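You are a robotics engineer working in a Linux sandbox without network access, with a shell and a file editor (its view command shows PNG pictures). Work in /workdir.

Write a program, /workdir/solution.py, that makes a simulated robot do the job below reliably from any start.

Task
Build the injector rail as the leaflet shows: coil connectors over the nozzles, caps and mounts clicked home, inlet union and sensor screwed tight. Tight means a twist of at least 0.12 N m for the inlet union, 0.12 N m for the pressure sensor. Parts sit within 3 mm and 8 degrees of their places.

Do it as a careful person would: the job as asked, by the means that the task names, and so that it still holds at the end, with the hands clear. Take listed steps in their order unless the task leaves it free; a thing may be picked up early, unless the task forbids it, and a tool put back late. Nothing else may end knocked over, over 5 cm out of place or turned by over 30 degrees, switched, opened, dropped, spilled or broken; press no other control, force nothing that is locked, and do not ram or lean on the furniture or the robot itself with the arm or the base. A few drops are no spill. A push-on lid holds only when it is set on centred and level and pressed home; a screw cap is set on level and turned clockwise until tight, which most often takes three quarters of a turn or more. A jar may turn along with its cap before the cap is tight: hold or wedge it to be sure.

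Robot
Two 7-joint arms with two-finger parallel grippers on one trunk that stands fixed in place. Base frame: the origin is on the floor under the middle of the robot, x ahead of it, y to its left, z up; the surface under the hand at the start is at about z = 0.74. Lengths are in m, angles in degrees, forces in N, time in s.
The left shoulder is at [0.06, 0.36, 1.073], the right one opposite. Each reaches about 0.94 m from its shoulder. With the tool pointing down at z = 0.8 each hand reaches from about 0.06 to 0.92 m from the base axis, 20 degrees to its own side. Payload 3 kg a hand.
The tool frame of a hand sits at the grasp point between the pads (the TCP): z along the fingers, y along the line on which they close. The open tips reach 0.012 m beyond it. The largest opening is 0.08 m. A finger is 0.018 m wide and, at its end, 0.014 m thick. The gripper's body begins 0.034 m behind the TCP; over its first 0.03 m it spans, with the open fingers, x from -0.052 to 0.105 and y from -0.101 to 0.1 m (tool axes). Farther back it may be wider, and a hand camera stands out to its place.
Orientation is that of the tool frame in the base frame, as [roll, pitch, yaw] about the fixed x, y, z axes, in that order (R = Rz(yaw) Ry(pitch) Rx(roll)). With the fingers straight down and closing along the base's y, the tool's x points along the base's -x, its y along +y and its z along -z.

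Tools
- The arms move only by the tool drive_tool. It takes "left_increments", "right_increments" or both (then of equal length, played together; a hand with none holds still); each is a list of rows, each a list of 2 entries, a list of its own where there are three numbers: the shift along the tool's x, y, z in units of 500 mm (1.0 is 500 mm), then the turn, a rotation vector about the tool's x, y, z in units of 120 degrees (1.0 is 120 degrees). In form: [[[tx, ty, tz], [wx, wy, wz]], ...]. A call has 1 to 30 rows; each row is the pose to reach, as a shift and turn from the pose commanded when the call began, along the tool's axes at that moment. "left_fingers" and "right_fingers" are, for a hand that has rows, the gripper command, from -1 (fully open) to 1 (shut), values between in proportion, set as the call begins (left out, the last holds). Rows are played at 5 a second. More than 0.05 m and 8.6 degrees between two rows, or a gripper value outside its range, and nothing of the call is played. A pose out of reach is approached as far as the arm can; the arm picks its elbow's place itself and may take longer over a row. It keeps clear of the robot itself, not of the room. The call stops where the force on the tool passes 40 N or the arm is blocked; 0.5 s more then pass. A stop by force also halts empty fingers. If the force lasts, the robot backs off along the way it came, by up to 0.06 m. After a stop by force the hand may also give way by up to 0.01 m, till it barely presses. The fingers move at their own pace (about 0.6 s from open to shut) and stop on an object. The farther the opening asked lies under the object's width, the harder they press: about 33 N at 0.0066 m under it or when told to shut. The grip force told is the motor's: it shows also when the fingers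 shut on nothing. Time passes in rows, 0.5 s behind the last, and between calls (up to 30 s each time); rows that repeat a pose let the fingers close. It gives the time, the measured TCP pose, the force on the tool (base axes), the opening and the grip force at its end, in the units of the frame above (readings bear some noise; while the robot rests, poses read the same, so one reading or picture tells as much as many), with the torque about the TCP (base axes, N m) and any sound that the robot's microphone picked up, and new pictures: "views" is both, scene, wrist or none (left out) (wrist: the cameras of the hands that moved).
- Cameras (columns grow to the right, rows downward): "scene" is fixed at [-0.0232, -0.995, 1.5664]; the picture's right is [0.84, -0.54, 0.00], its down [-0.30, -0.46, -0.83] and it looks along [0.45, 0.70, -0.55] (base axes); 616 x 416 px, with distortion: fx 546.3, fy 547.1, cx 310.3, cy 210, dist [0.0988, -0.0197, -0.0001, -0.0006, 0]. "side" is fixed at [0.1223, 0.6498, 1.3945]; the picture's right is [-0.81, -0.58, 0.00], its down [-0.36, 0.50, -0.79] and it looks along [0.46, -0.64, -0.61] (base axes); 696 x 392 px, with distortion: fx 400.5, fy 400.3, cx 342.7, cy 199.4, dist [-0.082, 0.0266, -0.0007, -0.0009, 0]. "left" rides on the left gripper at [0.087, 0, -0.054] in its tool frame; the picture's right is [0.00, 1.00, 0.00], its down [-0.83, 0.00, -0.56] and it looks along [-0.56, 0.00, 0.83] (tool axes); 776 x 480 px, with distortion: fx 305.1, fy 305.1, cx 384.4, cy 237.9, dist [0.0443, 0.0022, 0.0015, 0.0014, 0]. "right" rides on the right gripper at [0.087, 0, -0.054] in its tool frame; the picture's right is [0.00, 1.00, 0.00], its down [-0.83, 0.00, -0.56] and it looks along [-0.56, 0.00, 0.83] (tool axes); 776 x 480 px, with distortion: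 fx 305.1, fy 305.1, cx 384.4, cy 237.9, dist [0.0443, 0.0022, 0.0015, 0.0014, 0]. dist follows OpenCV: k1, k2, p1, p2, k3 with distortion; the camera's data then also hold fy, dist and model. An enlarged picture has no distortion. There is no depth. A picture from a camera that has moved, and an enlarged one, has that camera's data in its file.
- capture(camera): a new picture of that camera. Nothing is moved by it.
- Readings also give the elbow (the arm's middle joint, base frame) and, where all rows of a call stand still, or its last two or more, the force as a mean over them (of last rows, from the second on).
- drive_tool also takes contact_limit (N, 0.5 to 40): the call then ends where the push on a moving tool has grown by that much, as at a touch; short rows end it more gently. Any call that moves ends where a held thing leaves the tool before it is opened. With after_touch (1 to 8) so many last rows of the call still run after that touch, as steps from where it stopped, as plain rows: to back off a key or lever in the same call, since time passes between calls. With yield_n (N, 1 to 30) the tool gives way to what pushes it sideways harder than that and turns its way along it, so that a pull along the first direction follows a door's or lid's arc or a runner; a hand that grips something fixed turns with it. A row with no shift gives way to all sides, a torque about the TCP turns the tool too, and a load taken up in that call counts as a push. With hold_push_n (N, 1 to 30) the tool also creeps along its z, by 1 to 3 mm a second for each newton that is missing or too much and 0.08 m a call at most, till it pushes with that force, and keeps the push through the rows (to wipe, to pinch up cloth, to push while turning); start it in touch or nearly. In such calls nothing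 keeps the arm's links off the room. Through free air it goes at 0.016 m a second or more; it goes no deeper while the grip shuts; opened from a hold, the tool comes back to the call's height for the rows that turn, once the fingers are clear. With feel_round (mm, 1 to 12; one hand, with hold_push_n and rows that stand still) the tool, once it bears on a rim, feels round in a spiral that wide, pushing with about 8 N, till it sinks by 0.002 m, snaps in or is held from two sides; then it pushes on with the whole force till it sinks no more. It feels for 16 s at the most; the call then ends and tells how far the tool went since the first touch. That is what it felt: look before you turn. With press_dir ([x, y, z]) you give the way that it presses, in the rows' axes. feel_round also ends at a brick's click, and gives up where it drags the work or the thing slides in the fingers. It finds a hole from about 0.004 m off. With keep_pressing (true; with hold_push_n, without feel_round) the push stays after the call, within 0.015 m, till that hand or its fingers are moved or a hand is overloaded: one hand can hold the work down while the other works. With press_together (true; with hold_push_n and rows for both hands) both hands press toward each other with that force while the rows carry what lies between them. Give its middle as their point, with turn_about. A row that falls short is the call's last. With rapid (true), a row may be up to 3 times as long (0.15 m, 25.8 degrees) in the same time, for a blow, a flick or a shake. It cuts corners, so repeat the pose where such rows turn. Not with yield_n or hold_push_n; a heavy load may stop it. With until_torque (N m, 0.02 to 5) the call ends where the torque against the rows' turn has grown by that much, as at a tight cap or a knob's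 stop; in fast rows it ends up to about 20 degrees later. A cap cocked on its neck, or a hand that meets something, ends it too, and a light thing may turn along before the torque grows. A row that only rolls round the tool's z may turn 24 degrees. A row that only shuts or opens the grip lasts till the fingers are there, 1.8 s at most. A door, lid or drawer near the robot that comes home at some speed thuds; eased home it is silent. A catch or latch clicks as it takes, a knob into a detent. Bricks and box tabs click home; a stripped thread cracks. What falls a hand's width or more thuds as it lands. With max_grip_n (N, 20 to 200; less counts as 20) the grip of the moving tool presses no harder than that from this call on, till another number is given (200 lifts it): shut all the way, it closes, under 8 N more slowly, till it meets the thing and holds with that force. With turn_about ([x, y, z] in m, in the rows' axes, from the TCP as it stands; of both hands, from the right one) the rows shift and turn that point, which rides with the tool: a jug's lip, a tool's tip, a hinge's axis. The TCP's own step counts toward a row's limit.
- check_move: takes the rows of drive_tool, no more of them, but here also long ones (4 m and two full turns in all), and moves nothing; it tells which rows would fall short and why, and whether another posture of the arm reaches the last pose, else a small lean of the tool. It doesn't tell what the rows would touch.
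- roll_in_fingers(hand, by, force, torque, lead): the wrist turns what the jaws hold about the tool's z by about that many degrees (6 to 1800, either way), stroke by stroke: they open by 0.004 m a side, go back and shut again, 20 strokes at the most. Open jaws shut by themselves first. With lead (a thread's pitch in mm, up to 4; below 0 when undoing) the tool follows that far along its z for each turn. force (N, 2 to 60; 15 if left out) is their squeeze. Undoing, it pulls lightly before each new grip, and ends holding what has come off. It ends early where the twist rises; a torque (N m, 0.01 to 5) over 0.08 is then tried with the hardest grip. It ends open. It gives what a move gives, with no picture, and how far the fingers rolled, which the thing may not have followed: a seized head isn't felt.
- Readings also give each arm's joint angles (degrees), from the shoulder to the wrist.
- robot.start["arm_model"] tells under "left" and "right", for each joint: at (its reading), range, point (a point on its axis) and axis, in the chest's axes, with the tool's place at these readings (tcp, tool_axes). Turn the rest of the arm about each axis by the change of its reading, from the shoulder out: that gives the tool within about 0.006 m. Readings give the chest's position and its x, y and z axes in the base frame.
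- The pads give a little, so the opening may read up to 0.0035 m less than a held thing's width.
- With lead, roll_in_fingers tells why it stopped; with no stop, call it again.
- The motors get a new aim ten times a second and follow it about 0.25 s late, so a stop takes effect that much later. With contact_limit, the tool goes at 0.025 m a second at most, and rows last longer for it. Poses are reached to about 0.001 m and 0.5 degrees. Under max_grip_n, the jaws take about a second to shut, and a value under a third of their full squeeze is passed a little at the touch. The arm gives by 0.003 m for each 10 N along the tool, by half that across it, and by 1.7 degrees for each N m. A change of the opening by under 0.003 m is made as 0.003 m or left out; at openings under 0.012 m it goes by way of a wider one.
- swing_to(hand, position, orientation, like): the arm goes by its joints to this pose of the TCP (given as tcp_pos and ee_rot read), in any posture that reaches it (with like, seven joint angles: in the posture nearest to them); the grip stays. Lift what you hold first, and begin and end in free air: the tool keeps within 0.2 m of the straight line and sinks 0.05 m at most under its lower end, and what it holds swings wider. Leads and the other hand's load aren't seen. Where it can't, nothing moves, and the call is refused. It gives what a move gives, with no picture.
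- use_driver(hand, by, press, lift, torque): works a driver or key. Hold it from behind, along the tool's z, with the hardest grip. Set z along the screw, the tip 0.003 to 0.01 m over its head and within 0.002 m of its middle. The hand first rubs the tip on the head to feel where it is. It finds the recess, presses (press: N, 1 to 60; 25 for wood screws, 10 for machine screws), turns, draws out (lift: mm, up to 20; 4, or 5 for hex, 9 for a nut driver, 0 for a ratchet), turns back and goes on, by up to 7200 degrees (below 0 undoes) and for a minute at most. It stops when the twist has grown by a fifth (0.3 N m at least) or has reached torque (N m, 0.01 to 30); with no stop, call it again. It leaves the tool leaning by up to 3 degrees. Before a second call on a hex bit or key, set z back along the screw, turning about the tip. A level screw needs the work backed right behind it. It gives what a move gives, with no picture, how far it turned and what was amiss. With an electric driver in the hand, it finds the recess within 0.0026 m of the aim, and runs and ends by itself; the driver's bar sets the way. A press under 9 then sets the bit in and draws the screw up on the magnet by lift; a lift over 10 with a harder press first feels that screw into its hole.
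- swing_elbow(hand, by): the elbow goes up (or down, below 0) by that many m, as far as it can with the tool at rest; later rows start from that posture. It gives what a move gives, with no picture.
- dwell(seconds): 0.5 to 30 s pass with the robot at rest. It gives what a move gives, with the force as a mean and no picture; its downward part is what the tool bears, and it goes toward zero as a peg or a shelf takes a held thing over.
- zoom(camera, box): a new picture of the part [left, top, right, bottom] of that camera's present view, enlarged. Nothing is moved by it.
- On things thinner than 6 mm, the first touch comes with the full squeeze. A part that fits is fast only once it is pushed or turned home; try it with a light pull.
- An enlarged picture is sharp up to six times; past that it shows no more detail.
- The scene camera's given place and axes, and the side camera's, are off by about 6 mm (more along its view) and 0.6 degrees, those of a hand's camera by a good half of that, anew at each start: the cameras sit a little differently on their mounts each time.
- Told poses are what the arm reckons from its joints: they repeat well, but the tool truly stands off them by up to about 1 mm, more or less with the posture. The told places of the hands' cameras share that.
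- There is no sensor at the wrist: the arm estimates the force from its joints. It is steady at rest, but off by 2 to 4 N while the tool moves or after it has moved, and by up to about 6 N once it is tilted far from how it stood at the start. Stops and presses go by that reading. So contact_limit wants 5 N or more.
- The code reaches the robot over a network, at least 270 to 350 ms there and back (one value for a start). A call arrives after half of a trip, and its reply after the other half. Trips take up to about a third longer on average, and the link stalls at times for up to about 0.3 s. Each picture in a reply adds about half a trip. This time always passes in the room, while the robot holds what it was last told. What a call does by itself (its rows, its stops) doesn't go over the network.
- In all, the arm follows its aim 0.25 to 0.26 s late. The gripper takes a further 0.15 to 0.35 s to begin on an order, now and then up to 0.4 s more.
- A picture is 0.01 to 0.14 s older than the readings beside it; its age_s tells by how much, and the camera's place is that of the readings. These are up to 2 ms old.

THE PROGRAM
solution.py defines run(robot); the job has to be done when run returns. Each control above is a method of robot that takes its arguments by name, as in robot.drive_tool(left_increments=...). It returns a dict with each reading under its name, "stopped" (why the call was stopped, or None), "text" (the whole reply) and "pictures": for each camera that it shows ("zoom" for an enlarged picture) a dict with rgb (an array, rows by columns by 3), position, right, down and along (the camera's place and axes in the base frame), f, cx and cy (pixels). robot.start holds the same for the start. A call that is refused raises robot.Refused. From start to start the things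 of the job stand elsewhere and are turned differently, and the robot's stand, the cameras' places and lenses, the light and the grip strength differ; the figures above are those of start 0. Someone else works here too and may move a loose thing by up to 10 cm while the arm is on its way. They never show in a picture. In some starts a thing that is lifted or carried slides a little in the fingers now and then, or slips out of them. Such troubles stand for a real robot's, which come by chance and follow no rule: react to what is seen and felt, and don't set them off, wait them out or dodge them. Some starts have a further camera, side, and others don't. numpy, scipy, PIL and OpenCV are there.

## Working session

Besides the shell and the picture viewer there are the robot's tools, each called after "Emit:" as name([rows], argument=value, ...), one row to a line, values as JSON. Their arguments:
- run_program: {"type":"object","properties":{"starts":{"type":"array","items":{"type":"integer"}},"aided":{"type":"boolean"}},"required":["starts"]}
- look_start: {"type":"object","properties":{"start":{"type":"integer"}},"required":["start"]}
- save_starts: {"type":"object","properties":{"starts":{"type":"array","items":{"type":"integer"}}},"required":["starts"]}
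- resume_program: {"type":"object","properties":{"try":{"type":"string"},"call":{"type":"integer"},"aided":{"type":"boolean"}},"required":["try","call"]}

Start 0 reads:
clock: 0.0
left_tcp_pos: [0.4882, 0.2108, 1.0511]
left_ee_rot: [180.0, 0.0, -180.0]
left_contact_force: [0.0, 0.0, 0.0]
left_moment: [0.0, 0.0, 0.0]
left_opening: 0.0799
left_finger_force: 0.1
left_joint angles: [10.7, -15.0, 8.2, 138.0, 2.5, 56.9, 17.2]
left_elbow: [0.0549, 0.3488, 1.3989]
right_tcp_pos: [0.6367, -0.2655, 1.058]
right_ee_rot: [180.0, 0.0, 180.0]
right_contact_force: [0.0, 0.0, 0.0]
right_moment: [0.0, 0.0, 0.0]
right_opening: 0.0799
right_finger_force: 0.1
right_joint angles: [5.1, 6.9, 4.4, 111.7, -0.6, 61.4, 9.7]
right_elbow: [0.179, -0.3431, 1.3768]
chest position: [-0.0001, -0.0002, 1.0728]
chest axes: [[1.0, 0.0, 0.0], [0.0, 1.0, 0.0], [0.0, 0.0, 1.0]]
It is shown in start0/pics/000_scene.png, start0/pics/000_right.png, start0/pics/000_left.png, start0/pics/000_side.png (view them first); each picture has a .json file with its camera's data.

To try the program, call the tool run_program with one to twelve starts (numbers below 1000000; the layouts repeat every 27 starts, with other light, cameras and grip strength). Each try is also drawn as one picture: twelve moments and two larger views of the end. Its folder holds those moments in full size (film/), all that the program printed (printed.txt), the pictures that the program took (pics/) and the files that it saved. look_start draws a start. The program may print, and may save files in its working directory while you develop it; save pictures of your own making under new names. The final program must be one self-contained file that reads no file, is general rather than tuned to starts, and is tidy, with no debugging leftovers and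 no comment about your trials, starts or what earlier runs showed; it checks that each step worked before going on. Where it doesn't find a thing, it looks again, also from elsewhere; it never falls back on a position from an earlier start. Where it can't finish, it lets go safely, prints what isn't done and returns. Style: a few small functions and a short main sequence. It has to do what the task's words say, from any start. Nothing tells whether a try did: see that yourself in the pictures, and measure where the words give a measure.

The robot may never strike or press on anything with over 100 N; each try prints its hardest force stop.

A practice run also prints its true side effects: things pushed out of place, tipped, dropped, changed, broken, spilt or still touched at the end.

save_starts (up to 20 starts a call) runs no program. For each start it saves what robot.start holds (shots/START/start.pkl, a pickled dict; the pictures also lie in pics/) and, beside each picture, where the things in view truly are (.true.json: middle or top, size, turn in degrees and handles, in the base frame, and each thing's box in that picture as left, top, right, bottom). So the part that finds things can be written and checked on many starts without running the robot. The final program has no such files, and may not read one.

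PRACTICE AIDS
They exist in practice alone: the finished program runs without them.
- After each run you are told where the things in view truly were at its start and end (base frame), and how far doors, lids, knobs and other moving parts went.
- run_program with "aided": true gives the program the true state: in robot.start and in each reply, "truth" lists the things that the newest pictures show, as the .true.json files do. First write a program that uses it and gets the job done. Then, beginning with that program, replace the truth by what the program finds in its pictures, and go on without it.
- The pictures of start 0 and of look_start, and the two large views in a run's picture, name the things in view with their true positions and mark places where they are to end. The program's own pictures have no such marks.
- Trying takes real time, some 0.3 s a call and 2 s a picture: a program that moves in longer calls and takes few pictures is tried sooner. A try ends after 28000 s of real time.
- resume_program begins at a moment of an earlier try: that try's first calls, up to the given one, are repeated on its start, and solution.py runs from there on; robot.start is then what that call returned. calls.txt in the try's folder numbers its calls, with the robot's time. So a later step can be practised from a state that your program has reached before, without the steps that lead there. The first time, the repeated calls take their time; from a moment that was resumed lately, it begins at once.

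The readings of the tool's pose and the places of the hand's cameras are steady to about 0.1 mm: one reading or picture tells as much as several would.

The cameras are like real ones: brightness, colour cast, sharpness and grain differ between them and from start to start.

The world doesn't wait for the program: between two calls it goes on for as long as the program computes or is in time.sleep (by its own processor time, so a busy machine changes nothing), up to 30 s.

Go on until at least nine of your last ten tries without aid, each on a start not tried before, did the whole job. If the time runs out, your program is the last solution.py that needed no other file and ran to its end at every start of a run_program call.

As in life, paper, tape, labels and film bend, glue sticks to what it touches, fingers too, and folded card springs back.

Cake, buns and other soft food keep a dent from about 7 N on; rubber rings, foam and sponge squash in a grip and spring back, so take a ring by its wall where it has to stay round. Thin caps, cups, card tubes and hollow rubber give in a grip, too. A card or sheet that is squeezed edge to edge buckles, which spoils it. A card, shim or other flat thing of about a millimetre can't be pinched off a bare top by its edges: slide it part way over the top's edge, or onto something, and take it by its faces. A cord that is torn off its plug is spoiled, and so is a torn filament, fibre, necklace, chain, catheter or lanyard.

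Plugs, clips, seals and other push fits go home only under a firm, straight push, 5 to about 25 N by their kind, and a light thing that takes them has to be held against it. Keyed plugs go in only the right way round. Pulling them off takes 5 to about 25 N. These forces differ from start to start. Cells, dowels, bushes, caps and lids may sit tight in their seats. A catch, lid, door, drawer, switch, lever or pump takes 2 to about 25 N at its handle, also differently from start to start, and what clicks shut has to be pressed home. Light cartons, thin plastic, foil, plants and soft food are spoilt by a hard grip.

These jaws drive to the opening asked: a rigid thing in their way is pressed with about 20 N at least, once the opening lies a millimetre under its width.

```bash
cd /workdir; ls -laR . | head -50; cat start0/pics/*.json; nproc; free -g; python3 -V
```

```text
.:
total 16
drwxr-xr-x  4 agent agent 4096 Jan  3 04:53 .
drwxr-xr-x 22 root  root  4096 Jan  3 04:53 ..
drwxr-xr-x  2 agent agent 4096 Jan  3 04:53 pics
drwxr-xr-x  3 agent agent 4096 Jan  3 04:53 start0

./pics:
total 8
drwxr-xr-x 2 agent agent 4096 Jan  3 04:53 .
drwxr-xr-x 4 agent agent 4096 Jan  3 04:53 ..

./start0:
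total 12
drwxr-xr-x 3 agent agent 4096 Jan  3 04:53 .
drwxr-xr-x 4 agent agent 4096 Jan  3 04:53 ..
drwxr-xr-x 2 agent agent 4096 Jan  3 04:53 pics

./start0/pics:
total 1868
drwxr-xr-x 2 agent agent   4096 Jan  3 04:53 .
drwxr-xr-x 3 agent agent   4096 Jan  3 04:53 ..
-rw-r--r-- 1 agent agent    269 Jan  1  1970 000_left.json
-rw-r--r-- 1 agent agent 483694 Jan  1  1970 000_left.png
-rw-r--r-- 1 agent agent    269 Jan  1  1970 000_right.json
-rw-r--r-- 1 agent agent 559786 Jan  1  1970 000_right.png
-rw-r--r-- 1 agent agent    274 Jan  1  1970 000_scene.json
-rw-r--r-- 1 agent agent 394521 Jan  1  1970 000_scene.png
-rw-r--r-- 1 agent agent    277 Jan  1  1970 000_side.json
-rw-r--r-- 1 agent agent 438553 Jan  1  1970 000_side.png
{"position": [0.4013, 0.2121, 1.1043], "right": [0.0008, 1.0, 0.0007], "down": [0.828, -0.001, 0.5608], "along": [0.5608, 0.0002, -0.828], "f": 305.1, "cx": 384.4, "cy": 237.9, "fy": 305.1, "dist": [0.0443, 0.0022, 0.0015, 0.0014, 0], "model": "radial", "age_s": 0.103}{"position": [0.5499, -0.2657, 1.1123], "right": [-0.0003, 1.0, 0.0], "down": [0.8283, 0.0003, 0.5604], "along": [0.5604, 0.0001, -0.8283], "f": 305.1, "cx": 384.4, "cy": 237.9, "fy": 305.1, "dist": [0.0443, 0.0022, 0.0015, 0.0014, 0], "model": "radial", "age_s": 0.09}{"position": [-0.0232, -0.995, 1.5664], "right": [0.8392, -0.5438, 0.0], "down": [-0.3, -0.463, -0.834], "along": [0.4535, 0.6999, -0.5517], "f": 546.3, "cx": 310.3, "cy": 210.0, "fy": 547.1, "dist": [0.0988, -0.0197, -0.0001, -0.0006, 0], "model": "radial", "age_s": 0.083}{"position": [0.1223, 0.6498, 1.3945], "right": [-0.8117, -0.5841, 0.0], "down": [-0.3566, 0.4956, -0.792], "along": [0.4626, -0.6428, -0.6105], "f": 400.5, "cx": 342.7, "cy": 199.4, "fy": 400.3, "dist": [-0.082, 0.0266, -0.0007, -0.0009, 0], "model":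 "radial", "age_s": 0.106}2
               total        used        free      shared  buff/cache   available
Mem:               3           0           3           0           0           3
Swap:              0           0           0
Python 3.13.15
```

View /workdir/start0/pics/000_scene.png

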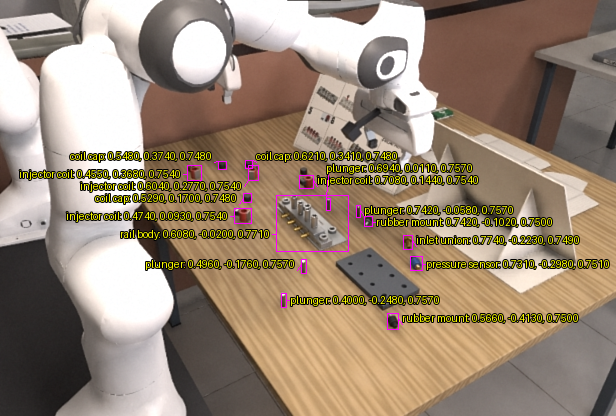

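View /workdir/start0/pics/000_right.png

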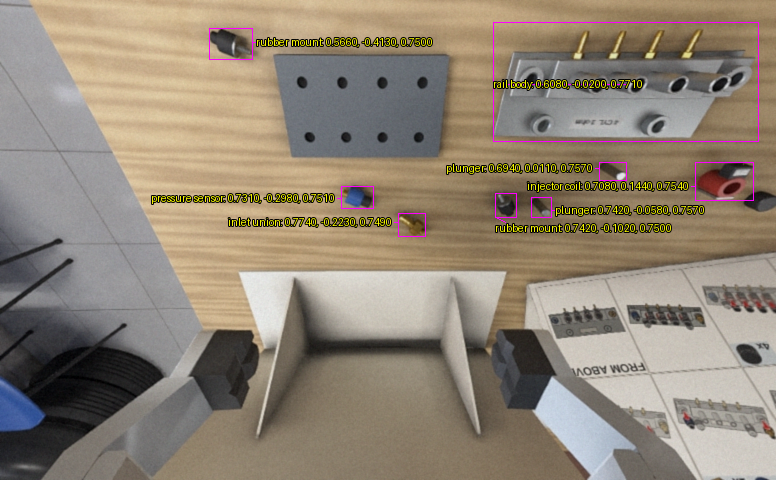

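View /workdir/start0/pics/000_left.png

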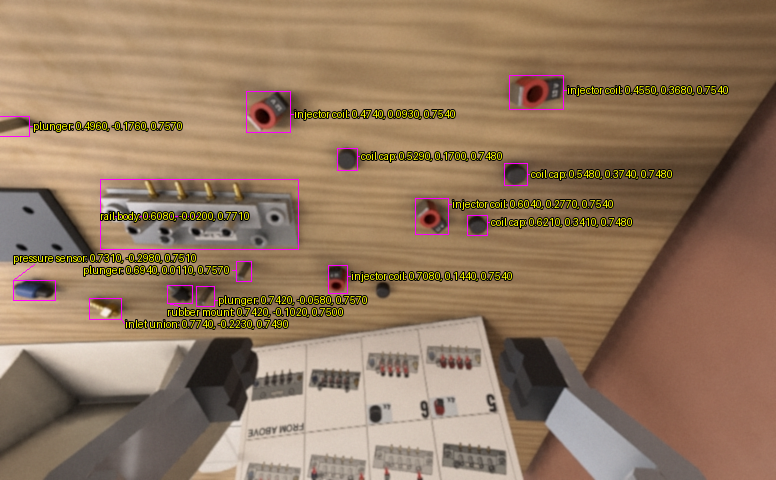

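View /workdir/start0/pics/000_side.png

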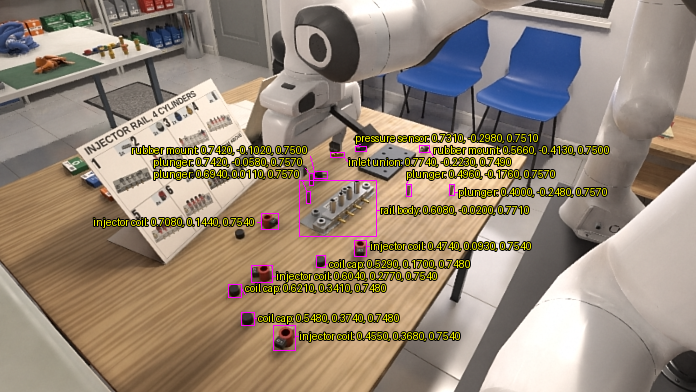

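Emit:
save_starts(starts=[0,1,2,3,4,5,6,7,8,9,10,11,12,13,14,15,16,17,18,19])

```text
shots/0: start.pkl, pics/000_scene.true.json, pics/000_right.true.json, pics/000_left.true.json, pics/000_side.true.json
shots/1: start.pkl, pics/000_scene.true.json, pics/000_right.true.json, pics/000_left.true.json, pics/000_side.true.json
shots/2: start.pkl, pics/000_scene.true.json, pics/000_right.true.json, pics/000_left.true.json, pics/000_side.true.json
shots/3: start.pkl, pics/000_scene.true.json, pics/000_right.true.json, pics/000_left.true.json, pics/000_side.true.json
shots/4: start.pkl, pics/000_scene.true.json, pics/000_right.true.json, pics/000_left.true.json, pics/000_side.true.json
shots/5: start.pkl, pics/000_scene.true.json, pics/000_right.true.json, pics/000_left.true.json, pics/000_side.true.json
shots/6: start.pkl, pics/000_scene.true.json, pics/000_right.true.json, pics/000_left.true.json, pics/000_side.true.json
shots/7: start.pkl, pics/000_scene.true.json, pics/000_right.true.json, pics/000_left.true.json, pics/000_side.true.json
shots/8: start.pkl, pics/000_scene.true.json, pics/000_right.true.json, pics/000_left.true.json, pics/000_side.true.json
shots/9: start.pkl, pics/000_scene.true.json, pics/000_right.true.json, pics/000_left.true.json, pics/000_side.true.json
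shots/10: start.pkl, pics/000_scene.true.json, pics/000_right.true.json, pics/000_left.true.json, pics/000_side.true.json
shots/11: start.pkl, pics/000_scene.true.json, pics/000_right.true.json, pics/000_left.true.json, pics/000_side.true.json
shots/12: start.pkl, pics/000_scene.true.json, pics/000_right.true.json, pics/000_left.true.json, pics/000_side.true.json
shots/13: start.pkl, pics/000_scene.true.json, pics/000_right.true.json, pics/000_left.true.json, pics/000_side.true.json
shots/14: start.pkl, pics/000_scene.true.json, pics/000_right.true.json, pics/000_left.true.json, pics/000_side.true.json
shots/15: start.pkl, pics/000_scene.true.json, pics/000_right.true.json, pics/000_left.true.json, pics/000_side.true.json
shots/16: start.pkl, pics/000_scene.true.json, pics/000_right.true.json, pics/000_left.true.json, pics/000_side.true.json
shots/17: start.pkl, pics/000_scene.true.json, pics/000_right.true.json, pics/000_left.true.json, pics/000_side.true.json
shots/18: start.pkl, pics/000_scene.true.json, pics/000_right.true.json, pics/000_left.true.json, pics/000_side.true.json
shots/19: start.pkl, pics/000_scene.true.json, pics/000_right.true.json, pics/000_left.true.json, pics/000_side.true.json
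```

Emit:
save_starts(starts=[20,21,22,23,24,25,26])

```text
shots/20: start.pkl, pics/000_scene.true.json, pics/000_right.true.json, pics/000_left.true.json, pics/000_side.true.json
shots/21: start.pkl, pics/000_scene.true.json, pics/000_right.true.json, pics/000_left.true.json, pics/000_side.true.json
shots/22: start.pkl, pics/000_scene.true.json, pics/000_right.true.json, pics/000_left.true.json, pics/000_side.true.json
shots/23: start.pkl, pics/000_scene.true.json, pics/000_right.true.json, pics/000_left.true.json, pics/000_side.true.json
shots/24: start.pkl, pics/000_scene.true.json, pics/000_right.true.json, pics/000_left.true.json, pics/000_side.true.json
shots/25: start.pkl, pics/000_scene.true.json, pics/000_right.true.json, pics/000_left.true.json, pics/000_side.true.json
shots/26: start.pkl, pics/000_scene.true.json, pics/000_right.true.json, pics/000_left.true.json, pics/000_side.true.json
```

```bash
cd /workdir; ls shots/0/pics shots/1/pics; python3 -c "
import json,pickle
for c in ['scene','side']:
  d=json.load(open(f'shots/0/pics/000_{c}.true.json'))
  print(type(d))
  if isinstance(d,dict):
    for k,v in d.items():
      if isinstance(v,list):
        for x in v: print(k,x)
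      else: print(k,v)
  else:
    for x in d: print(x)
s=pickle.load(open('shots/0/start.pkl','rb'))
for k,v in s.items():
  if k!='pictures': print(k,v)
print({k:(v if k!='rgb' else v.shape) for k,v in s['pictures']['left'].items()})
"; pip list 2>/dev/null; which gcc g++ cc clang
```

```text
shots/0/pics:
000_left.json
000_left.png
000_left.true.json
000_right.json
000_right.png
000_right.true.json
000_scene.json
000_scene.png
000_scene.true.json
000_side.json
000_side.png
000_side.true.json

shots/1/pics:
000_left.json
000_left.png
000_left.true.json
000_right.json
000_right.png
000_right.true.json
000_scene.json
000_scene.png
000_scene.true.json
000_side.json
000_side.png
000_side.true.json
<class 'dict'>
time_s 0.0
things {'name': 'rail body', 'centre': [0.608, -0.02, 0.771], 'size': [0.224, 0.101, 0.063], 'yaw': -92.0, 'tilt': 0, 'foot_top_z': [0.74, 0.803], 'box': [276, 195, 348, 251]}
things {'name': 'plunger', 'centre': [0.4, -0.248, 0.757], 'size': [0.01, 0.01, 0.034], 'yaw': 163.0, 'tilt': 0, 'foot_top_z': [0.74, 0.774], 'box': [281, 293, 286, 307]}
things {'name': 'injector coil', 'centre': [0.708, 0.144, 0.754], 'size': [0.026, 0.04, 0.028], 'yaw': -87.0, 'tilt': 0, 'foot_top_z': [0.74, 0.768], 'box': [299, 175, 313, 188]}
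things {'name': 'plunger', 'centre': [0.694, 0.011, 0.757], 'size': [0.01, 0.01, 0.034], 'yaw': 56.0, 'tilt': 0, 'foot_top_z': [0.74, 0.774], 'box': [326, 198, 330, 210]}
things {'name': 'injector coil', 'centre': [0.604, 0.277, 0.754], 'size': [0.026, 0.04, 0.028], 'yaw': 137.0, 'tilt': 0, 'foot_top_z': [0.74, 0.768], 'box': [248, 165, 258, 180]}
things {'name': 'plunger', 'centre': [0.496, -0.176, 0.757], 'size': [0.01, 0.01, 0.034], 'yaw': -101.0, 'tilt': 0, 'foot_top_z': [0.74, 0.774], 'box': [301, 259, 306, 273]}
things {'name': 'injector coil', 'centre': [0.474, 0.093, 0.754], 'size': [0.026, 0.04, 0.028], 'yaw': -145.0, 'tilt': 0, 'foot_top_z': [0.74, 0.768], 'box': [234, 208, 251, 223]}
things {'name': 'plunger', 'centre': [0.742, -0.058, 0.757], 'size': [0.01, 0.01, 0.034], 'yaw': 126.0, 'tilt': 0, 'foot_top_z': [0.74, 0.774], 'box': [356, 205, 360, 217]}
things {'name': 'injector coil', 'centre': [0.455, 0.368, 0.754], 'size': [0.026, 0.04, 0.028], 'yaw': -171.0, 'tilt': 0, 'foot_top_z': [0.74, 0.768], 'box': [187, 165, 201, 180]}
things {'name': 'rubber mount', 'centre': [0.566, -0.413, 0.75], 'size': [0.02, 0.02, 0.037], 'yaw': -110.0, 'tilt': 90, 'foot_top_z': [0.74, 0.76], 'box': [387, 313, 398, 329]}
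things {'name': 'rubber mount', 'centre': [0.742, -0.102, 0.75], 'size': [0.02, 0.02, 0.037], 'yaw': 34.0, 'tilt': 90, 'foot_top_z': [0.74, 0.76], 'box': [364, 216, 372, 226]}
things {'name': 'inlet union', 'centre': [0.774, -0.223, 0.749], 'size': [0.023, 0.02, 0.04], 'yaw': -34.0, 'tilt': 101, 'foot_top_z': [0.736, 0.763], 'box': [403, 235, 412, 249]}
things {'name': 'pressure sensor', 'centre': [0.731, -0.298, 0.751], 'size': [0.023, 0.023, 0.039], 'yaw': 66.0, 'tilt': 90, 'foot_top_z': [0.74, 0.763], 'box': [410, 256, 422, 270]}
things {'name': 'coil cap', 'centre': [0.621, 0.341, 0.748], 'size': [0.022, 0.022, 0.016], 'yaw': 110.0, 'tilt': 0, 'foot_top_z': [0.74, 0.756], 'box': [245, 160, 252, 168]}
things {'name': 'coil cap', 'centre': [0.529, 0.17, 0.748], 'size': [0.022, 0.022, 0.016], 'yaw': -32.0, 'tilt': 0, 'foot_top_z': [0.74, 0.756], 'box': [243, 193, 251, 202]}
things {'name': 'coil cap', 'centre': [0.548, 0.374, 0.748], 'size': [0.022, 0.022, 0.016], 'yaw': -34.0, 'tilt': 0, 'foot_top_z': [0.74, 0.756], 'box': [218, 161, 226, 169]}
<class 'dict'>
time_s 0.0
things {'name': 'rail body', 'centre': [0.608, -0.02, 0.771], 'size': [0.224, 0.101, 0.063], 'yaw': -92.0, 'tilt': 0, 'foot_top_z': [0.74, 0.803], 'box': [299, 180, 376, 236]}
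things {'name': 'plunger', 'centre': [0.4, -0.248, 0.757], 'size': [0.01, 0.01, 0.034], 'yaw': 163.0, 'tilt': 0, 'foot_top_z': [0.74, 0.774], 'box': [449, 184, 454, 195]}
things {'name': 'injector coil', 'centre': [0.708, 0.144, 0.754], 'size': [0.026, 0.04, 0.028], 'yaw': -87.0, 'tilt': 0, 'foot_top_z': [0.74, 0.768], 'box': [261, 213, 278, 229]}
things {'name': 'plunger', 'centre': [0.694, 0.011, 0.757], 'size': [0.01, 0.01, 0.034], 'yaw': 56.0, 'tilt': 0, 'foot_top_z': [0.74, 0.774], 'box': [306, 191, 310, 203]}
things {'name': 'injector coil', 'centre': [0.604, 0.277, 0.754], 'size': [0.026, 0.04, 0.028], 'yaw': 137.0, 'tilt': 0, 'foot_top_z': [0.74, 0.768], 'box': [251, 265, 272, 282]}
things {'name': 'plunger', 'centre': [0.496, -0.176, 0.757], 'size': [0.01, 0.01, 0.034], 'yaw': -101.0, 'tilt': 0, 'foot_top_z': [0.74, 0.774], 'box': [406, 184, 411, 196]}
things {'name': 'injector coil', 'centre': [0.474, 0.093, 0.754], 'size': [0.026, 0.04, 0.028], 'yaw': -145.0, 'tilt': 0, 'foot_top_z': [0.74, 0.768], 'box': [354, 240, 366, 256]}
things {'name': 'plunger', 'centre': [0.742, -0.058, 0.757], 'size': [0.01, 0.01, 0.034], 'yaw': 126.0, 'tilt': 0, 'foot_top_z': [0.74, 0.774], 'box': [309, 173, 313, 185]}
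things {'name': 'injector coil', 'centre': [0.455, 0.368, 0.754], 'size': [0.026, 0.04, 0.028], 'yaw': -171.0, 'tilt': 0, 'foot_top_z': [0.74, 0.768], 'box': [273, 325, 295, 350]}
things {'name': 'rubber mount', 'centre': [0.566, -0.413, 0.75], 'size': [0.02, 0.02, 0.037], 'yaw': -110.0, 'tilt': 90, 'foot_top_z': [0.74, 0.76], 'box': [419, 145, 429, 152]}
things {'name': 'rubber mount', 'centre': [0.742, -0.102, 0.75], 'size': [0.02, 0.02, 0.037], 'yaw': 34.0, 'tilt': 90, 'foot_top_z': [0.74, 0.76], 'box': [314, 171, 327, 178]}
things {'name': 'inlet union', 'centre': [0.774, -0.223, 0.749], 'size': [0.023, 0.02, 0.04], 'yaw': -34.0, 'tilt': 101, 'foot_top_z': [0.736, 0.763], 'box': [330, 152, 344, 157]}
things {'name': 'pressure sensor', 'centre': [0.731, -0.298, 0.751], 'size': [0.023, 0.023, 0.039], 'yaw': 66.0, 'tilt': 90, 'foot_top_z': [0.74, 0.763], 'box': [355, 146, 366, 151]}
things {'name': 'coil cap', 'centre': [0.621, 0.341, 0.748], 'size': [0.022, 0.022, 0.016], 'yaw': 110.0, 'tilt': 0, 'foot_top_z': [0.74, 0.756], 'box': [228, 284, 241, 297]}
things {'name': 'coil cap', 'centre': [0.529, 0.17, 0.748], 'size': [0.022, 0.022, 0.016], 'yaw': -32.0, 'tilt': 0, 'foot_top_z': [0.74, 0.756], 'box': [316, 255, 325, 267]}
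things {'name': 'coil cap', 'centre': [0.548, 0.374, 0.748], 'size': [0.022, 0.022, 0.016], 'yaw': -34.0, 'tilt': 0, 'foot_top_z': [0.74, 0.756], 'box': [241, 312, 254, 325]}
stopped None
text clock: 0.0
left_tcp_pos: [0.4882, 0.2108, 1.0511]
left_ee_rot: [180.0, 0.0, -180.0]
left_contact_force: [0.0, 0.0, 0.0]
left_moment: [0.0, 0.0, 0.0]
left_opening: 0.0799
left_finger_force: 0.1
left_joint angles: [10.7, -15.0, 8.2, 138.0, 2.5, 56.9, 17.2]
left_elbow: [0.0549, 0.3488, 1.3989]
right_tcp_pos: [0.6367, -0.2655, 1.058]
right_ee_rot: [180.0, 0.0, 180.0]
right_contact_force: [0.0, 0.0, 0.0]
right_moment: [0.0, 0.0, 0.0]
right_opening: 0.0799
right_finger_force: 0.1
right_joint angles: [5.1, 6.9, 4.4, 111.7, -0.6, 61.4, 9.7]
right_elbow: [0.179, -0.3431, 1.3768]
chest position: [-0.0001, -0.0002, 1.0728]
chest axes: [[1.0, 0.0, 0.0], [0.0, 1.0, 0.0], [0.0, 0.0, 1.0]]
clock 0.0
left_tcp_pos [0.4882, 0.2108, 1.0511]
left_ee_rot [180.0, 0.0, -180.0]
left_contact_force [0.0, 0.0, 0.0]
left_moment [0.0, 0.0, 0.0]
left_opening 0.0799
left_finger_force 0.1
left_joint angles [10.7, -15.0, 8.2, 138.0, 2.5, 56.9, 17.2]
left_elbow [0.0549, 0.3488, 1.3989]
right_tcp_pos [0.6367, -0.2655, 1.058]
right_ee_rot [180.0, 0.0, 180.0]
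right_contact_force [0.0, 0.0, 0.0]
right_moment [0.0, 0.0, 0.0]
right_opening 0.0799
right_finger_force 0.1
right_joint angles [5.1, 6.9, 4.4, 111.7, -0.6, 61.4, 9.7]
right_elbow [0.179, -0.3431, 1.3768]
chest position [-0.0001, -0.0002, 1.0728]
chest axes [[1.0, 0.0, 0.0], [0.0, 1.0, 0.0], [0.0, 0.0, 1.0]]
arm_model {'left': {'at': [10.69, -14.97, 8.18, 138.0, 2.49, 56.85, 17.21], 'range': [[-164.0, 164.0], [-99.0, 99.0], [-164.0, 164.0], [6.0, 174.0], [-164.0, 164.0], [-33.0, 179.0], [-209.0, 119.0]], 'point': [[0.06, 0.36, 0.0], [0.06, 0.36, 0.0], [-0.0202, 0.3751, 0.3053], [0.0551, 0.349, 0.3264], [0.4042, 0.237, 0.1853], [0.4042, 0.237, 0.1853], [0.4882, 0.2109, 0.0783]], 'axis': [[0.0, 0.0, -1.0], [0.1856, 0.9826, 0.0], [0.2538, -0.0479, -0.9661], [0.3188, 0.9471, 0.0368], [-0.7996, 0.2479, 0.5469], [0.2964, 0.9551, 0.0004], [0.0001, -0.0004, 1.0]], 'slides': [False, False, False, False, False, False, False], 'tcp': [0.4882, 0.211, -0.0217], 'tool_axes': [[-1.0, 0.0005, 0.0001], [0.0005, 1.0, 0.0004], [-0.0001, 0.0004, -1.0]]}, 'right': {'at': [5.08, 6.91, 4.41, 111.75, -0.62, 61.41, 9.72], 'range': [[-164.0, 164.0], [-99.0, 99.0], [-164.0, 164.0], [6.0, 174.0], [-164.0, 164.0], [-33.0, 179.0], [-209.0, 119.0]], 'point': [[0.06, -0.36, 0.0], [0.06, -0.36, 0.0], [0.0979, -0.3566, 0.3137], [0.1786, -0.3431, 0.3038], [0.5499, -0.2802, 0.1922], [0.5499, -0.2802, 0.1922], [0.6366, -0.2654, 0.0851]], 'axis': [[0.0, 0.0, 1.0], [-0.0885, 0.9961, 0.0], [0.1198, 0.0106, 0.9927], [-0.1642, 0.9864, 0.0092], [0.865, 0.1485, -0.4792], [-0.1694, 0.9856, -0.0003], [-0.0008, -0.0004, -1.0]], 'slides': [False, False, False, False, False, False, False], 'tcp': [0.6365, -0.2654, -0.0149], 'tool_axes': [[-1.0, -0.0005, 0.0008], [-0.0005, 1.0, -0.0004], [-0.0008, -0.0004, -1.0]]}}
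{'position': array([0.4013, 0.2121, 1.1043]), 'right': array([8.e-04, 1.e+00, 7.e-04]), 'down': array([ 0.828 , -0.001 ,  0.5608]), 'along': array([ 5.608e-01,  2.000e-04, -8.280e-01]), 'f': 305.1, 'cx': 384.4, 'cy': 237.9, 'fy': 305.1, 'dist': array([0.0443, 0.0022, 0.0015, 0.0014, 0.    ]), 'model': 'radial', 'age_s': 0.103, 'rgb': (480, 776, 3)}which: no gcc in (/usr/local/sbin:/usr/local/bin:/usr/sbin:/usr/bin:/sbin:/bin)
which: no g++ in (/usr/local/sbin:/usr/local/bin:/usr/sbin:/usr/bin:/sbin:/bin)
which: no cc in (/usr/local/sbin:/usr/local/bin:/usr/sbin:/usr/bin:/sbin:/bin)
which: no clang in (/usr/local/sbin:/usr/local/bin:/usr/sbin:/usr/bin:/sbin:/bin)
```

```bash
cd /workdir; mkdir -p dev; cat > dev/common.py <<'E'
import json,pickle,glob,numpy as np
def truth(s):
    out=[]
    for f in glob.glob(f'/workdir/shots/{s}/pics/*.true.json'):
        for t in json.load(open(f))['things']:
            if not any(t['name']==o['name'] and t.get('centre')==o.get('centre') for o in out): out.append(t)
    return out
def start(s): return pickle.load(open(f'/workdir/shots/{s}/start.pkl','rb'))
E
python3 -c "
import sys; sys.path.insert(0,'dev')
from common import *
import collections, cv2, scipy
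print(cv2.__version__, scipy.__version__, np.__version__)
for s in range(27):
  T=truth(s); st=start(s)
  print(s, dict(collections.Counter(t['name'] for t in T)), list(st['pictures']), st['chest position'], st['left_tcp_pos'], st['right_tcp_pos'])
  for t in T:
    if t['name']=='rail body': print('    ',t)
"
python3 - <<'E'
import cv2,numpy as np
ims=[cv2.resize(cv2.imread(f'/workdir/shots/{s}/pics/000_scene.png'),(616,416)) for s in range(27)]
for k in range(3):
  cv2.imwrite(f'/workdir/dev/m{k}.png',np.vstack([np.hstack(ims[k*9+r*3:k*9+r*3+3]) for r in range(3)]))
E
```

```text
4.12.0 1.16.1 2.3.5
0 {'rail body': 1, 'plunger': 4, 'injector coil': 4, 'rubber mount': 2, 'inlet union': 1, 'pressure sensor': 1, 'coil cap': 3} ['scene', 'right', 'left', 'side'] [-0.0001, -0.0002, 1.0728] [0.4882, 0.2108, 1.0511] [0.6367, -0.2655, 1.058]
     {'name': 'rail body', 'centre': [0.608, -0.02, 0.771], 'size': [0.224, 0.101, 0.063], 'yaw': -92.0, 'tilt': 0, 'foot_top_z': [0.74, 0.803], 'box': [299, 180, 376, 236]}
1 {'rail body': 1, 'plunger': 4, 'injector coil': 4, 'rubber mount': 2, 'inlet union': 1, 'pressure sensor': 1, 'coil cap': 3} ['scene', 'right', 'left', 'side'] [-0.0001, 0.0, 1.0731] [0.6317, 0.231, 1.0573] [0.4855, -0.2399, 1.0104]
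     {'name': 'rail body', 'centre': [0.548, -0.141, 0.771], 'size': [0.224, 0.101, 0.063], 'yaw': -153.0, 'tilt': 0, 'foot_top_z': [0.74, 0.803], 'box': [354, 169, 426, 250]}
2 {'rail body': 1, 'plunger': 4, 'injector coil': 4, 'rubber mount': 2, 'inlet union': 1, 'pressure sensor': 1, 'coil cap': 3} ['scene', 'right', 'left', 'side'] [-0.0, -0.0001, 1.0731] [0.6358, 0.1404, 1.0669] [0.5423, -0.3208, 1.0328]
     {'name': 'rail body', 'centre': [0.47, 0.002, 0.771], 'size': [0.224, 0.101, 0.063], 'yaw': -133.0, 'tilt': 0, 'foot_top_z': [0.74, 0.803], 'box': [332, 206, 414, 240]}
3 {'rail body': 1, 'plunger': 4, 'injector coil': 4, 'rubber mount': 2, 'inlet union': 1, 'pressure sensor': 1, 'coil cap': 3} ['scene', 'right', 'left', 'side'] [-0.0, 0.0, 1.0729] [0.5372, 0.2794, 1.0456] [0.5121, -0.2679, 1.0131]
     {'name': 'rail body', 'centre': [0.49, 0.051, 0.771], 'size': [0.224, 0.101, 0.063], 'yaw': 91.0, 'tilt': 0, 'foot_top_z': [0.74, 0.803], 'box': [319, 199, 408, 275]}
4 {'rail body': 1, 'plunger': 4, 'injector coil': 4, 'rubber mount': 2, 'inlet union': 1, 'pressure sensor': 1, 'coil cap': 3} ['scene', 'right', 'left', 'side'] [-0.0, 0.0001, 1.073] [0.4375, 0.3203, 1.0671] [0.6581, -0.2003, 1.0561]
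     {'name': 'rail body', 'centre': [0.793, 0.102, 0.771], 'size': [0.224, 0.101, 0.063], 'yaw': -88.0, 'tilt': 0, 'foot_top_z': [0.74, 0.803], 'box': [263, 134, 336, 188]}
5 {'rail body': 1, 'plunger': 4, 'injector coil': 4, 'rubber mount': 2, 'inlet union': 1, 'pressure sensor': 1, 'coil cap': 3} ['scene', 'right', 'left', 'side'] [0.0, -0.0001, 1.073] [0.5211, 0.2797, 1.0581] [0.641, -0.2032, 1.0824]
     {'name': 'rail body', 'centre': [0.645, 0.068, 0.771], 'size': [0.224, 0.101, 0.063], 'yaw': 177.0, 'tilt': 0, 'foot_top_z': [0.74, 0.803], 'box': [245, 165, 335, 226]}
6 {'rail body': 1, 'plunger': 4, 'injector coil': 4, 'rubber mount': 2, 'inlet union': 1, 'pressure sensor': 1, 'coil cap': 3} ['scene', 'right', 'left', 'side'] [-0.0, 0.0, 1.073] [0.513, 0.2752, 1.0497] [0.5632, -0.1721, 1.0764]
     {'name': 'rail body', 'centre': [0.661, 0.09, 0.771], 'size': [0.224, 0.101, 0.063], 'yaw': -90.0, 'tilt': 0, 'foot_top_z': [0.74, 0.803], 'box': [292, 187, 387, 255]}
7 {'rail body': 1, 'plunger': 4, 'injector coil': 4, 'rubber mount': 2, 'inlet union': 1, 'pressure sensor': 1, 'coil cap': 3} ['scene', 'right', 'left', 'side'] [-0.0002, 0.0, 1.0731] [0.4822, 0.2544, 1.072] [0.5903, -0.1869, 0.9981]
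     {'name': 'rail body', 'centre': [0.445, 0.064, 0.771], 'size': [0.224, 0.101, 0.063], 'yaw': 44.0, 'tilt': 0, 'foot_top_z': [0.74, 0.803], 'box': [326, 184, 415, 258]}
8 {'rail body': 1, 'plunger': 4, 'injector coil': 4, 'rubber mount': 2, 'inlet union': 1, 'pressure sensor': 1, 'coil cap': 3} ['scene', 'right', 'left', 'side'] [-0.0001, 0.0001, 1.073] [0.5368, 0.232, 1.0821] [0.5306, -0.1401, 1.0027]
     {'name': 'rail body', 'centre': [0.594, 0.114, 0.771], 'size': [0.224, 0.101, 0.063], 'yaw': -88.0, 'tilt': 0, 'foot_top_z': [0.74, 0.803], 'box': [357, 144, 437, 225]}
9 {'rail body': 1, 'plunger': 4, 'injector coil': 4, 'rubber mount': 2, 'inlet union': 1, 'pressure sensor': 1, 'coil cap': 3} ['scene', 'right', 'left', 'side'] [-0.0, 0.0001, 1.0728] [0.5249, 0.1956, 1.0369] [0.4887, -0.2877, 1.01]
     {'name': 'rail body', 'centre': [0.768, -0.015, 0.771], 'size': [0.224, 0.101, 0.063], 'yaw': 25.0, 'tilt': 0, 'foot_top_z': [0.74, 0.803], 'box': [288, 120, 368, 186]}
10 {'rail body': 1, 'plunger': 4, 'injector coil': 4, 'rubber mount': 2, 'inlet union': 1, 'pressure sensor': 1, 'coil cap': 3} ['scene', 'right', 'left', 'side'] [-0.0002, 0.0, 1.0731] [0.6129, 0.3248, 1.0639] [0.6043, -0.1502, 0.9941]
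     {'name': 'rail body', 'centre': [0.438, 0.139, 0.771], 'size': [0.224, 0.101, 0.063], 'yaw': -59.0, 'tilt': 0, 'foot_top_z': [0.74, 0.803], 'box': [288, 155, 330, 214]}
11 {'rail body': 1, 'plunger': 4, 'injector coil': 4, 'rubber mount': 2, 'inlet union': 1, 'pressure sensor': 1, 'coil cap': 3} ['scene', 'right', 'left', 'side'] [0.0, 0.0, 1.073] [0.5147, 0.0453, 0.9971] [0.4728, -0.3397, 1.0661]
     {'name': 'rail body', 'centre': [0.558, -0.055, 0.771], 'size': [0.224, 0.101, 0.063], 'yaw': 3.0, 'tilt': 0, 'foot_top_z': [0.74, 0.803], 'box': [276, 199, 381, 258]}
12 {'rail body': 1, 'plunger': 4, 'injector coil': 4, 'rubber mount': 2, 'inlet union': 1, 'pressure sensor': 1, 'coil cap': 3} ['scene', 'right', 'left', 'side'] [-0.0002, -0.0001, 1.0731] [0.4816, 0.1964, 1.0144] [0.4919, -0.2138, 1.0606]
     {'name': 'rail body', 'centre': [0.525, -0.033, 0.771], 'size': [0.224, 0.101, 0.063], 'yaw': 79.0, 'tilt': 0, 'foot_top_z': [0.74, 0.803], 'box': [388, 175, 457, 237]}
13 {'rail body': 1, 'plunger': 4, 'injector coil': 4, 'rubber mount': 2, 'inlet union': 1, 'pressure sensor': 1, 'coil cap': 3} ['scene', 'right', 'left', 'side'] [-0.0001, -0.0, 1.0728] [0.5107, 0.233, 0.9953] [0.4783, -0.2001, 1.0727]
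     {'name': 'rail body', 'centre': [0.619, 0.058, 0.771], 'size': [0.224, 0.101, 0.063], 'yaw': -92.0, 'tilt': 0, 'foot_top_z': [0.74, 0.803], 'box': [333, 195, 430, 252]}
14 {'rail body': 1, 'plunger': 4, 'injector coil': 4, 'rubber mount': 2, 'inlet union': 1, 'pressure sensor': 1, 'coil cap': 3} ['scene', 'right', 'left', 'side'] [0.0001, 0.0, 1.073] [0.5062, 0.2678, 1.0819] [0.6332, -0.2376, 1.0584]
     {'name': 'rail body', 'centre': [0.724, 0.01, 0.771], 'size': [0.224, 0.101, 0.063], 'yaw': -94.0, 'tilt': 0, 'foot_top_z': [0.74, 0.803], 'box': [281, 120, 369, 201]}
15 {'rail body': 1, 'plunger': 4, 'injector coil': 4, 'rubber mount': 2, 'inlet union': 1, 'pressure sensor': 1, 'coil cap': 3} ['scene', 'right', 'left', 'side'] [-0.0, 0.0001, 1.0729] [0.5168, 0.1003, 1.0136] [0.5315, -0.2847, 1.012]
     {'name': 'rail body', 'centre': [0.647, -0.098, 0.771], 'size': [0.224, 0.101, 0.063], 'yaw': 22.0, 'tilt': 0, 'foot_top_z': [0.74, 0.803], 'box': [280, 148, 370, 186]}
16 {'rail body': 1, 'plunger': 4, 'injector coil': 4, 'rubber mount': 2, 'inlet union': 1, 'pressure sensor': 1, 'coil cap': 3} ['scene', 'right', 'left', 'side'] [0.0, -0.0001, 1.0731] [0.496, 0.2652, 1.0918] [0.6481, -0.2181, 1.0384]
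     {'name': 'rail body', 'centre': [0.661, 0.04, 0.771], 'size': [0.224, 0.101, 0.063], 'yaw': -90.0, 'tilt': 0, 'foot_top_z': [0.74, 0.803], 'box': [323, 201, 417, 272]}
17 {'rail body': 1, 'plunger': 4, 'injector coil': 4, 'rubber mount': 2, 'inlet union': 1, 'pressure sensor': 1, 'coil cap': 3} ['scene', 'right', 'left', 'side'] [0.0002, 0.0001, 1.0729] [0.6477, 0.2061, 1.0705] [0.4929, -0.2847, 1.0158]
     {'name': 'rail body', 'centre': [0.512, -0.101, 0.771], 'size': [0.224, 0.101, 0.063], 'yaw': 122.0, 'tilt': 0, 'foot_top_z': [0.74, 0.803], 'box': [414, 151, 462, 235]}
18 {'rail body': 1, 'plunger': 4, 'injector coil': 4, 'rubber mount': 2, 'inlet union': 1, 'pressure sensor': 1, 'coil cap': 3} ['scene', 'right', 'left', 'side'] [-0.0, 0.0001, 1.0731] [0.5372, 0.225, 1.0774] [0.4776, -0.2377, 1.0006]
     {'name': 'rail body', 'centre': [0.678, -0.062, 0.771], 'size': [0.224, 0.101, 0.063], 'yaw': -173.0, 'tilt': 0, 'foot_top_z': [0.74, 0.803], 'box': [287, 164, 357, 206]}
19 {'rail body': 1, 'plunger': 4, 'injector coil': 4, 'rubber mount': 2, 'inlet union': 1, 'pressure sensor': 1, 'coil cap': 3} ['scene', 'right', 'left', 'side'] [0.0002, -0.0001, 1.073] [0.5032, 0.1823, 1.0778] [0.5199, -0.2545, 0.9977]
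     {'name': 'rail body', 'centre': [0.48, 0.081, 0.771], 'size': [0.224, 0.101, 0.063], 'yaw': 62.0, 'tilt': 0, 'foot_top_z': [0.74, 0.803], 'box': [314, 170, 415, 247]}
20 {'rail body': 1, 'plunger': 4, 'injector coil': 4, 'rubber mount': 2, 'inlet union': 1, 'pressure sensor': 1, 'coil cap': 3} ['scene', 'right', 'left', 'side'] [-0.0001, -0.0, 1.073] [0.5635, 0.3627, 1.0508] [0.541, -0.2072, 1.052]
     {'name': 'rail body', 'centre': [0.743, 0.065, 0.771], 'size': [0.224, 0.101, 0.063], 'yaw': -89.0, 'tilt': 0, 'foot_top_z': [0.74, 0.803], 'box': [381, 171, 431, 237]}
21 {'rail body': 1, 'plunger': 4, 'injector coil': 4, 'rubber mount': 2, 'inlet union': 1, 'pressure sensor': 1, 'coil cap': 3} ['scene', 'right', 'left', 'side'] [-0.0001, 0.0, 1.073] [0.5069, 0.226, 0.9955] [0.635, -0.2075, 1.0859]
     {'name': 'rail body', 'centre': [0.459, 0.021, 0.771], 'size': [0.224, 0.101, 0.063], 'yaw': -175.0, 'tilt': 0, 'foot_top_z': [0.74, 0.803], 'box': [282, 202, 339, 282]}
22 {'rail body': 1, 'plunger': 4, 'injector coil': 4, 'rubber mount': 2, 'inlet union': 1, 'pressure sensor': 1, 'coil cap': 3} ['scene', 'right', 'left', 'side'] [-0.0002, 0.0002, 1.073] [0.5138, 0.105, 1.0204] [0.5954, -0.3651, 0.9933]
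     {'name': 'rail body', 'centre': [0.638, -0.104, 0.771], 'size': [0.224, 0.101, 0.063], 'yaw': 95.0, 'tilt': 0, 'foot_top_z': [0.74, 0.803], 'box': [329, 147, 405, 187]}
23 {'rail body': 1, 'plunger': 4, 'injector coil': 4, 'rubber mount': 2, 'inlet union': 1, 'pressure sensor': 1, 'coil cap': 3} ['scene', 'right', 'left', 'side'] [0.0, -0.0, 1.0731] [0.5277, 0.24, 1.084] [0.5349, -0.1884, 0.9877]
     {'name': 'rail body', 'centre': [0.626, 0.143, 0.771], 'size': [0.224, 0.101, 0.063], 'yaw': 93.0, 'tilt': 0, 'foot_top_z': [0.74, 0.803], 'box': [280, 173, 359, 222]}
24 {'rail body': 1, 'plunger': 4, 'injector coil': 4, 'rubber mount': 2, 'inlet union': 1, 'pressure sensor': 1, 'coil cap': 3} ['scene', 'right', 'left', 'side'] [0.0, -0.0001, 1.0729] [0.4627, 0.2485, 1.0238] [0.5678, -0.1405, 1.0265]
     {'name': 'rail body', 'centre': [0.66, 0.003, 0.771], 'size': [0.224, 0.101, 0.063], 'yaw': 179.0, 'tilt': 0, 'foot_top_z': [0.74, 0.803], 'box': [250, 227, 305, 309]}
25 {'rail body': 1, 'plunger': 4, 'injector coil': 4, 'rubber mount': 2, 'inlet union': 1, 'pressure sensor': 1, 'coil cap': 3} ['scene', 'right', 'left', 'side'] [0.0, 0.0001, 1.0727] [0.6485, 0.2157, 1.0018] [0.5698, -0.2901, 1.0326]
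     {'name': 'rail body', 'centre': [0.571, 0.053, 0.771], 'size': [0.224, 0.101, 0.063], 'yaw': 14.0, 'tilt': 0, 'foot_top_z': [0.74, 0.803], 'box': [287, 169, 370, 230]}
26 {'rail body': 1, 'plunger': 4, 'injector coil': 4, 'rubber mount': 2, 'inlet union': 1, 'pressure sensor': 1, 'coil cap': 3} ['scene', 'right', 'left', 'side'] [-0.0001, -0.0, 1.073] [0.5276, 0.4415, 1.0564] [0.5251, -0.0674, 0.9927]
     {'name': 'rail body', 'centre': [0.562, 0.027, 0.771], 'size': [0.224, 0.101, 0.063], 'yaw': -179.0, 'tilt': 0, 'foot_top_z': [0.74, 0.803], 'box': [248, 210, 318, 286]}
```

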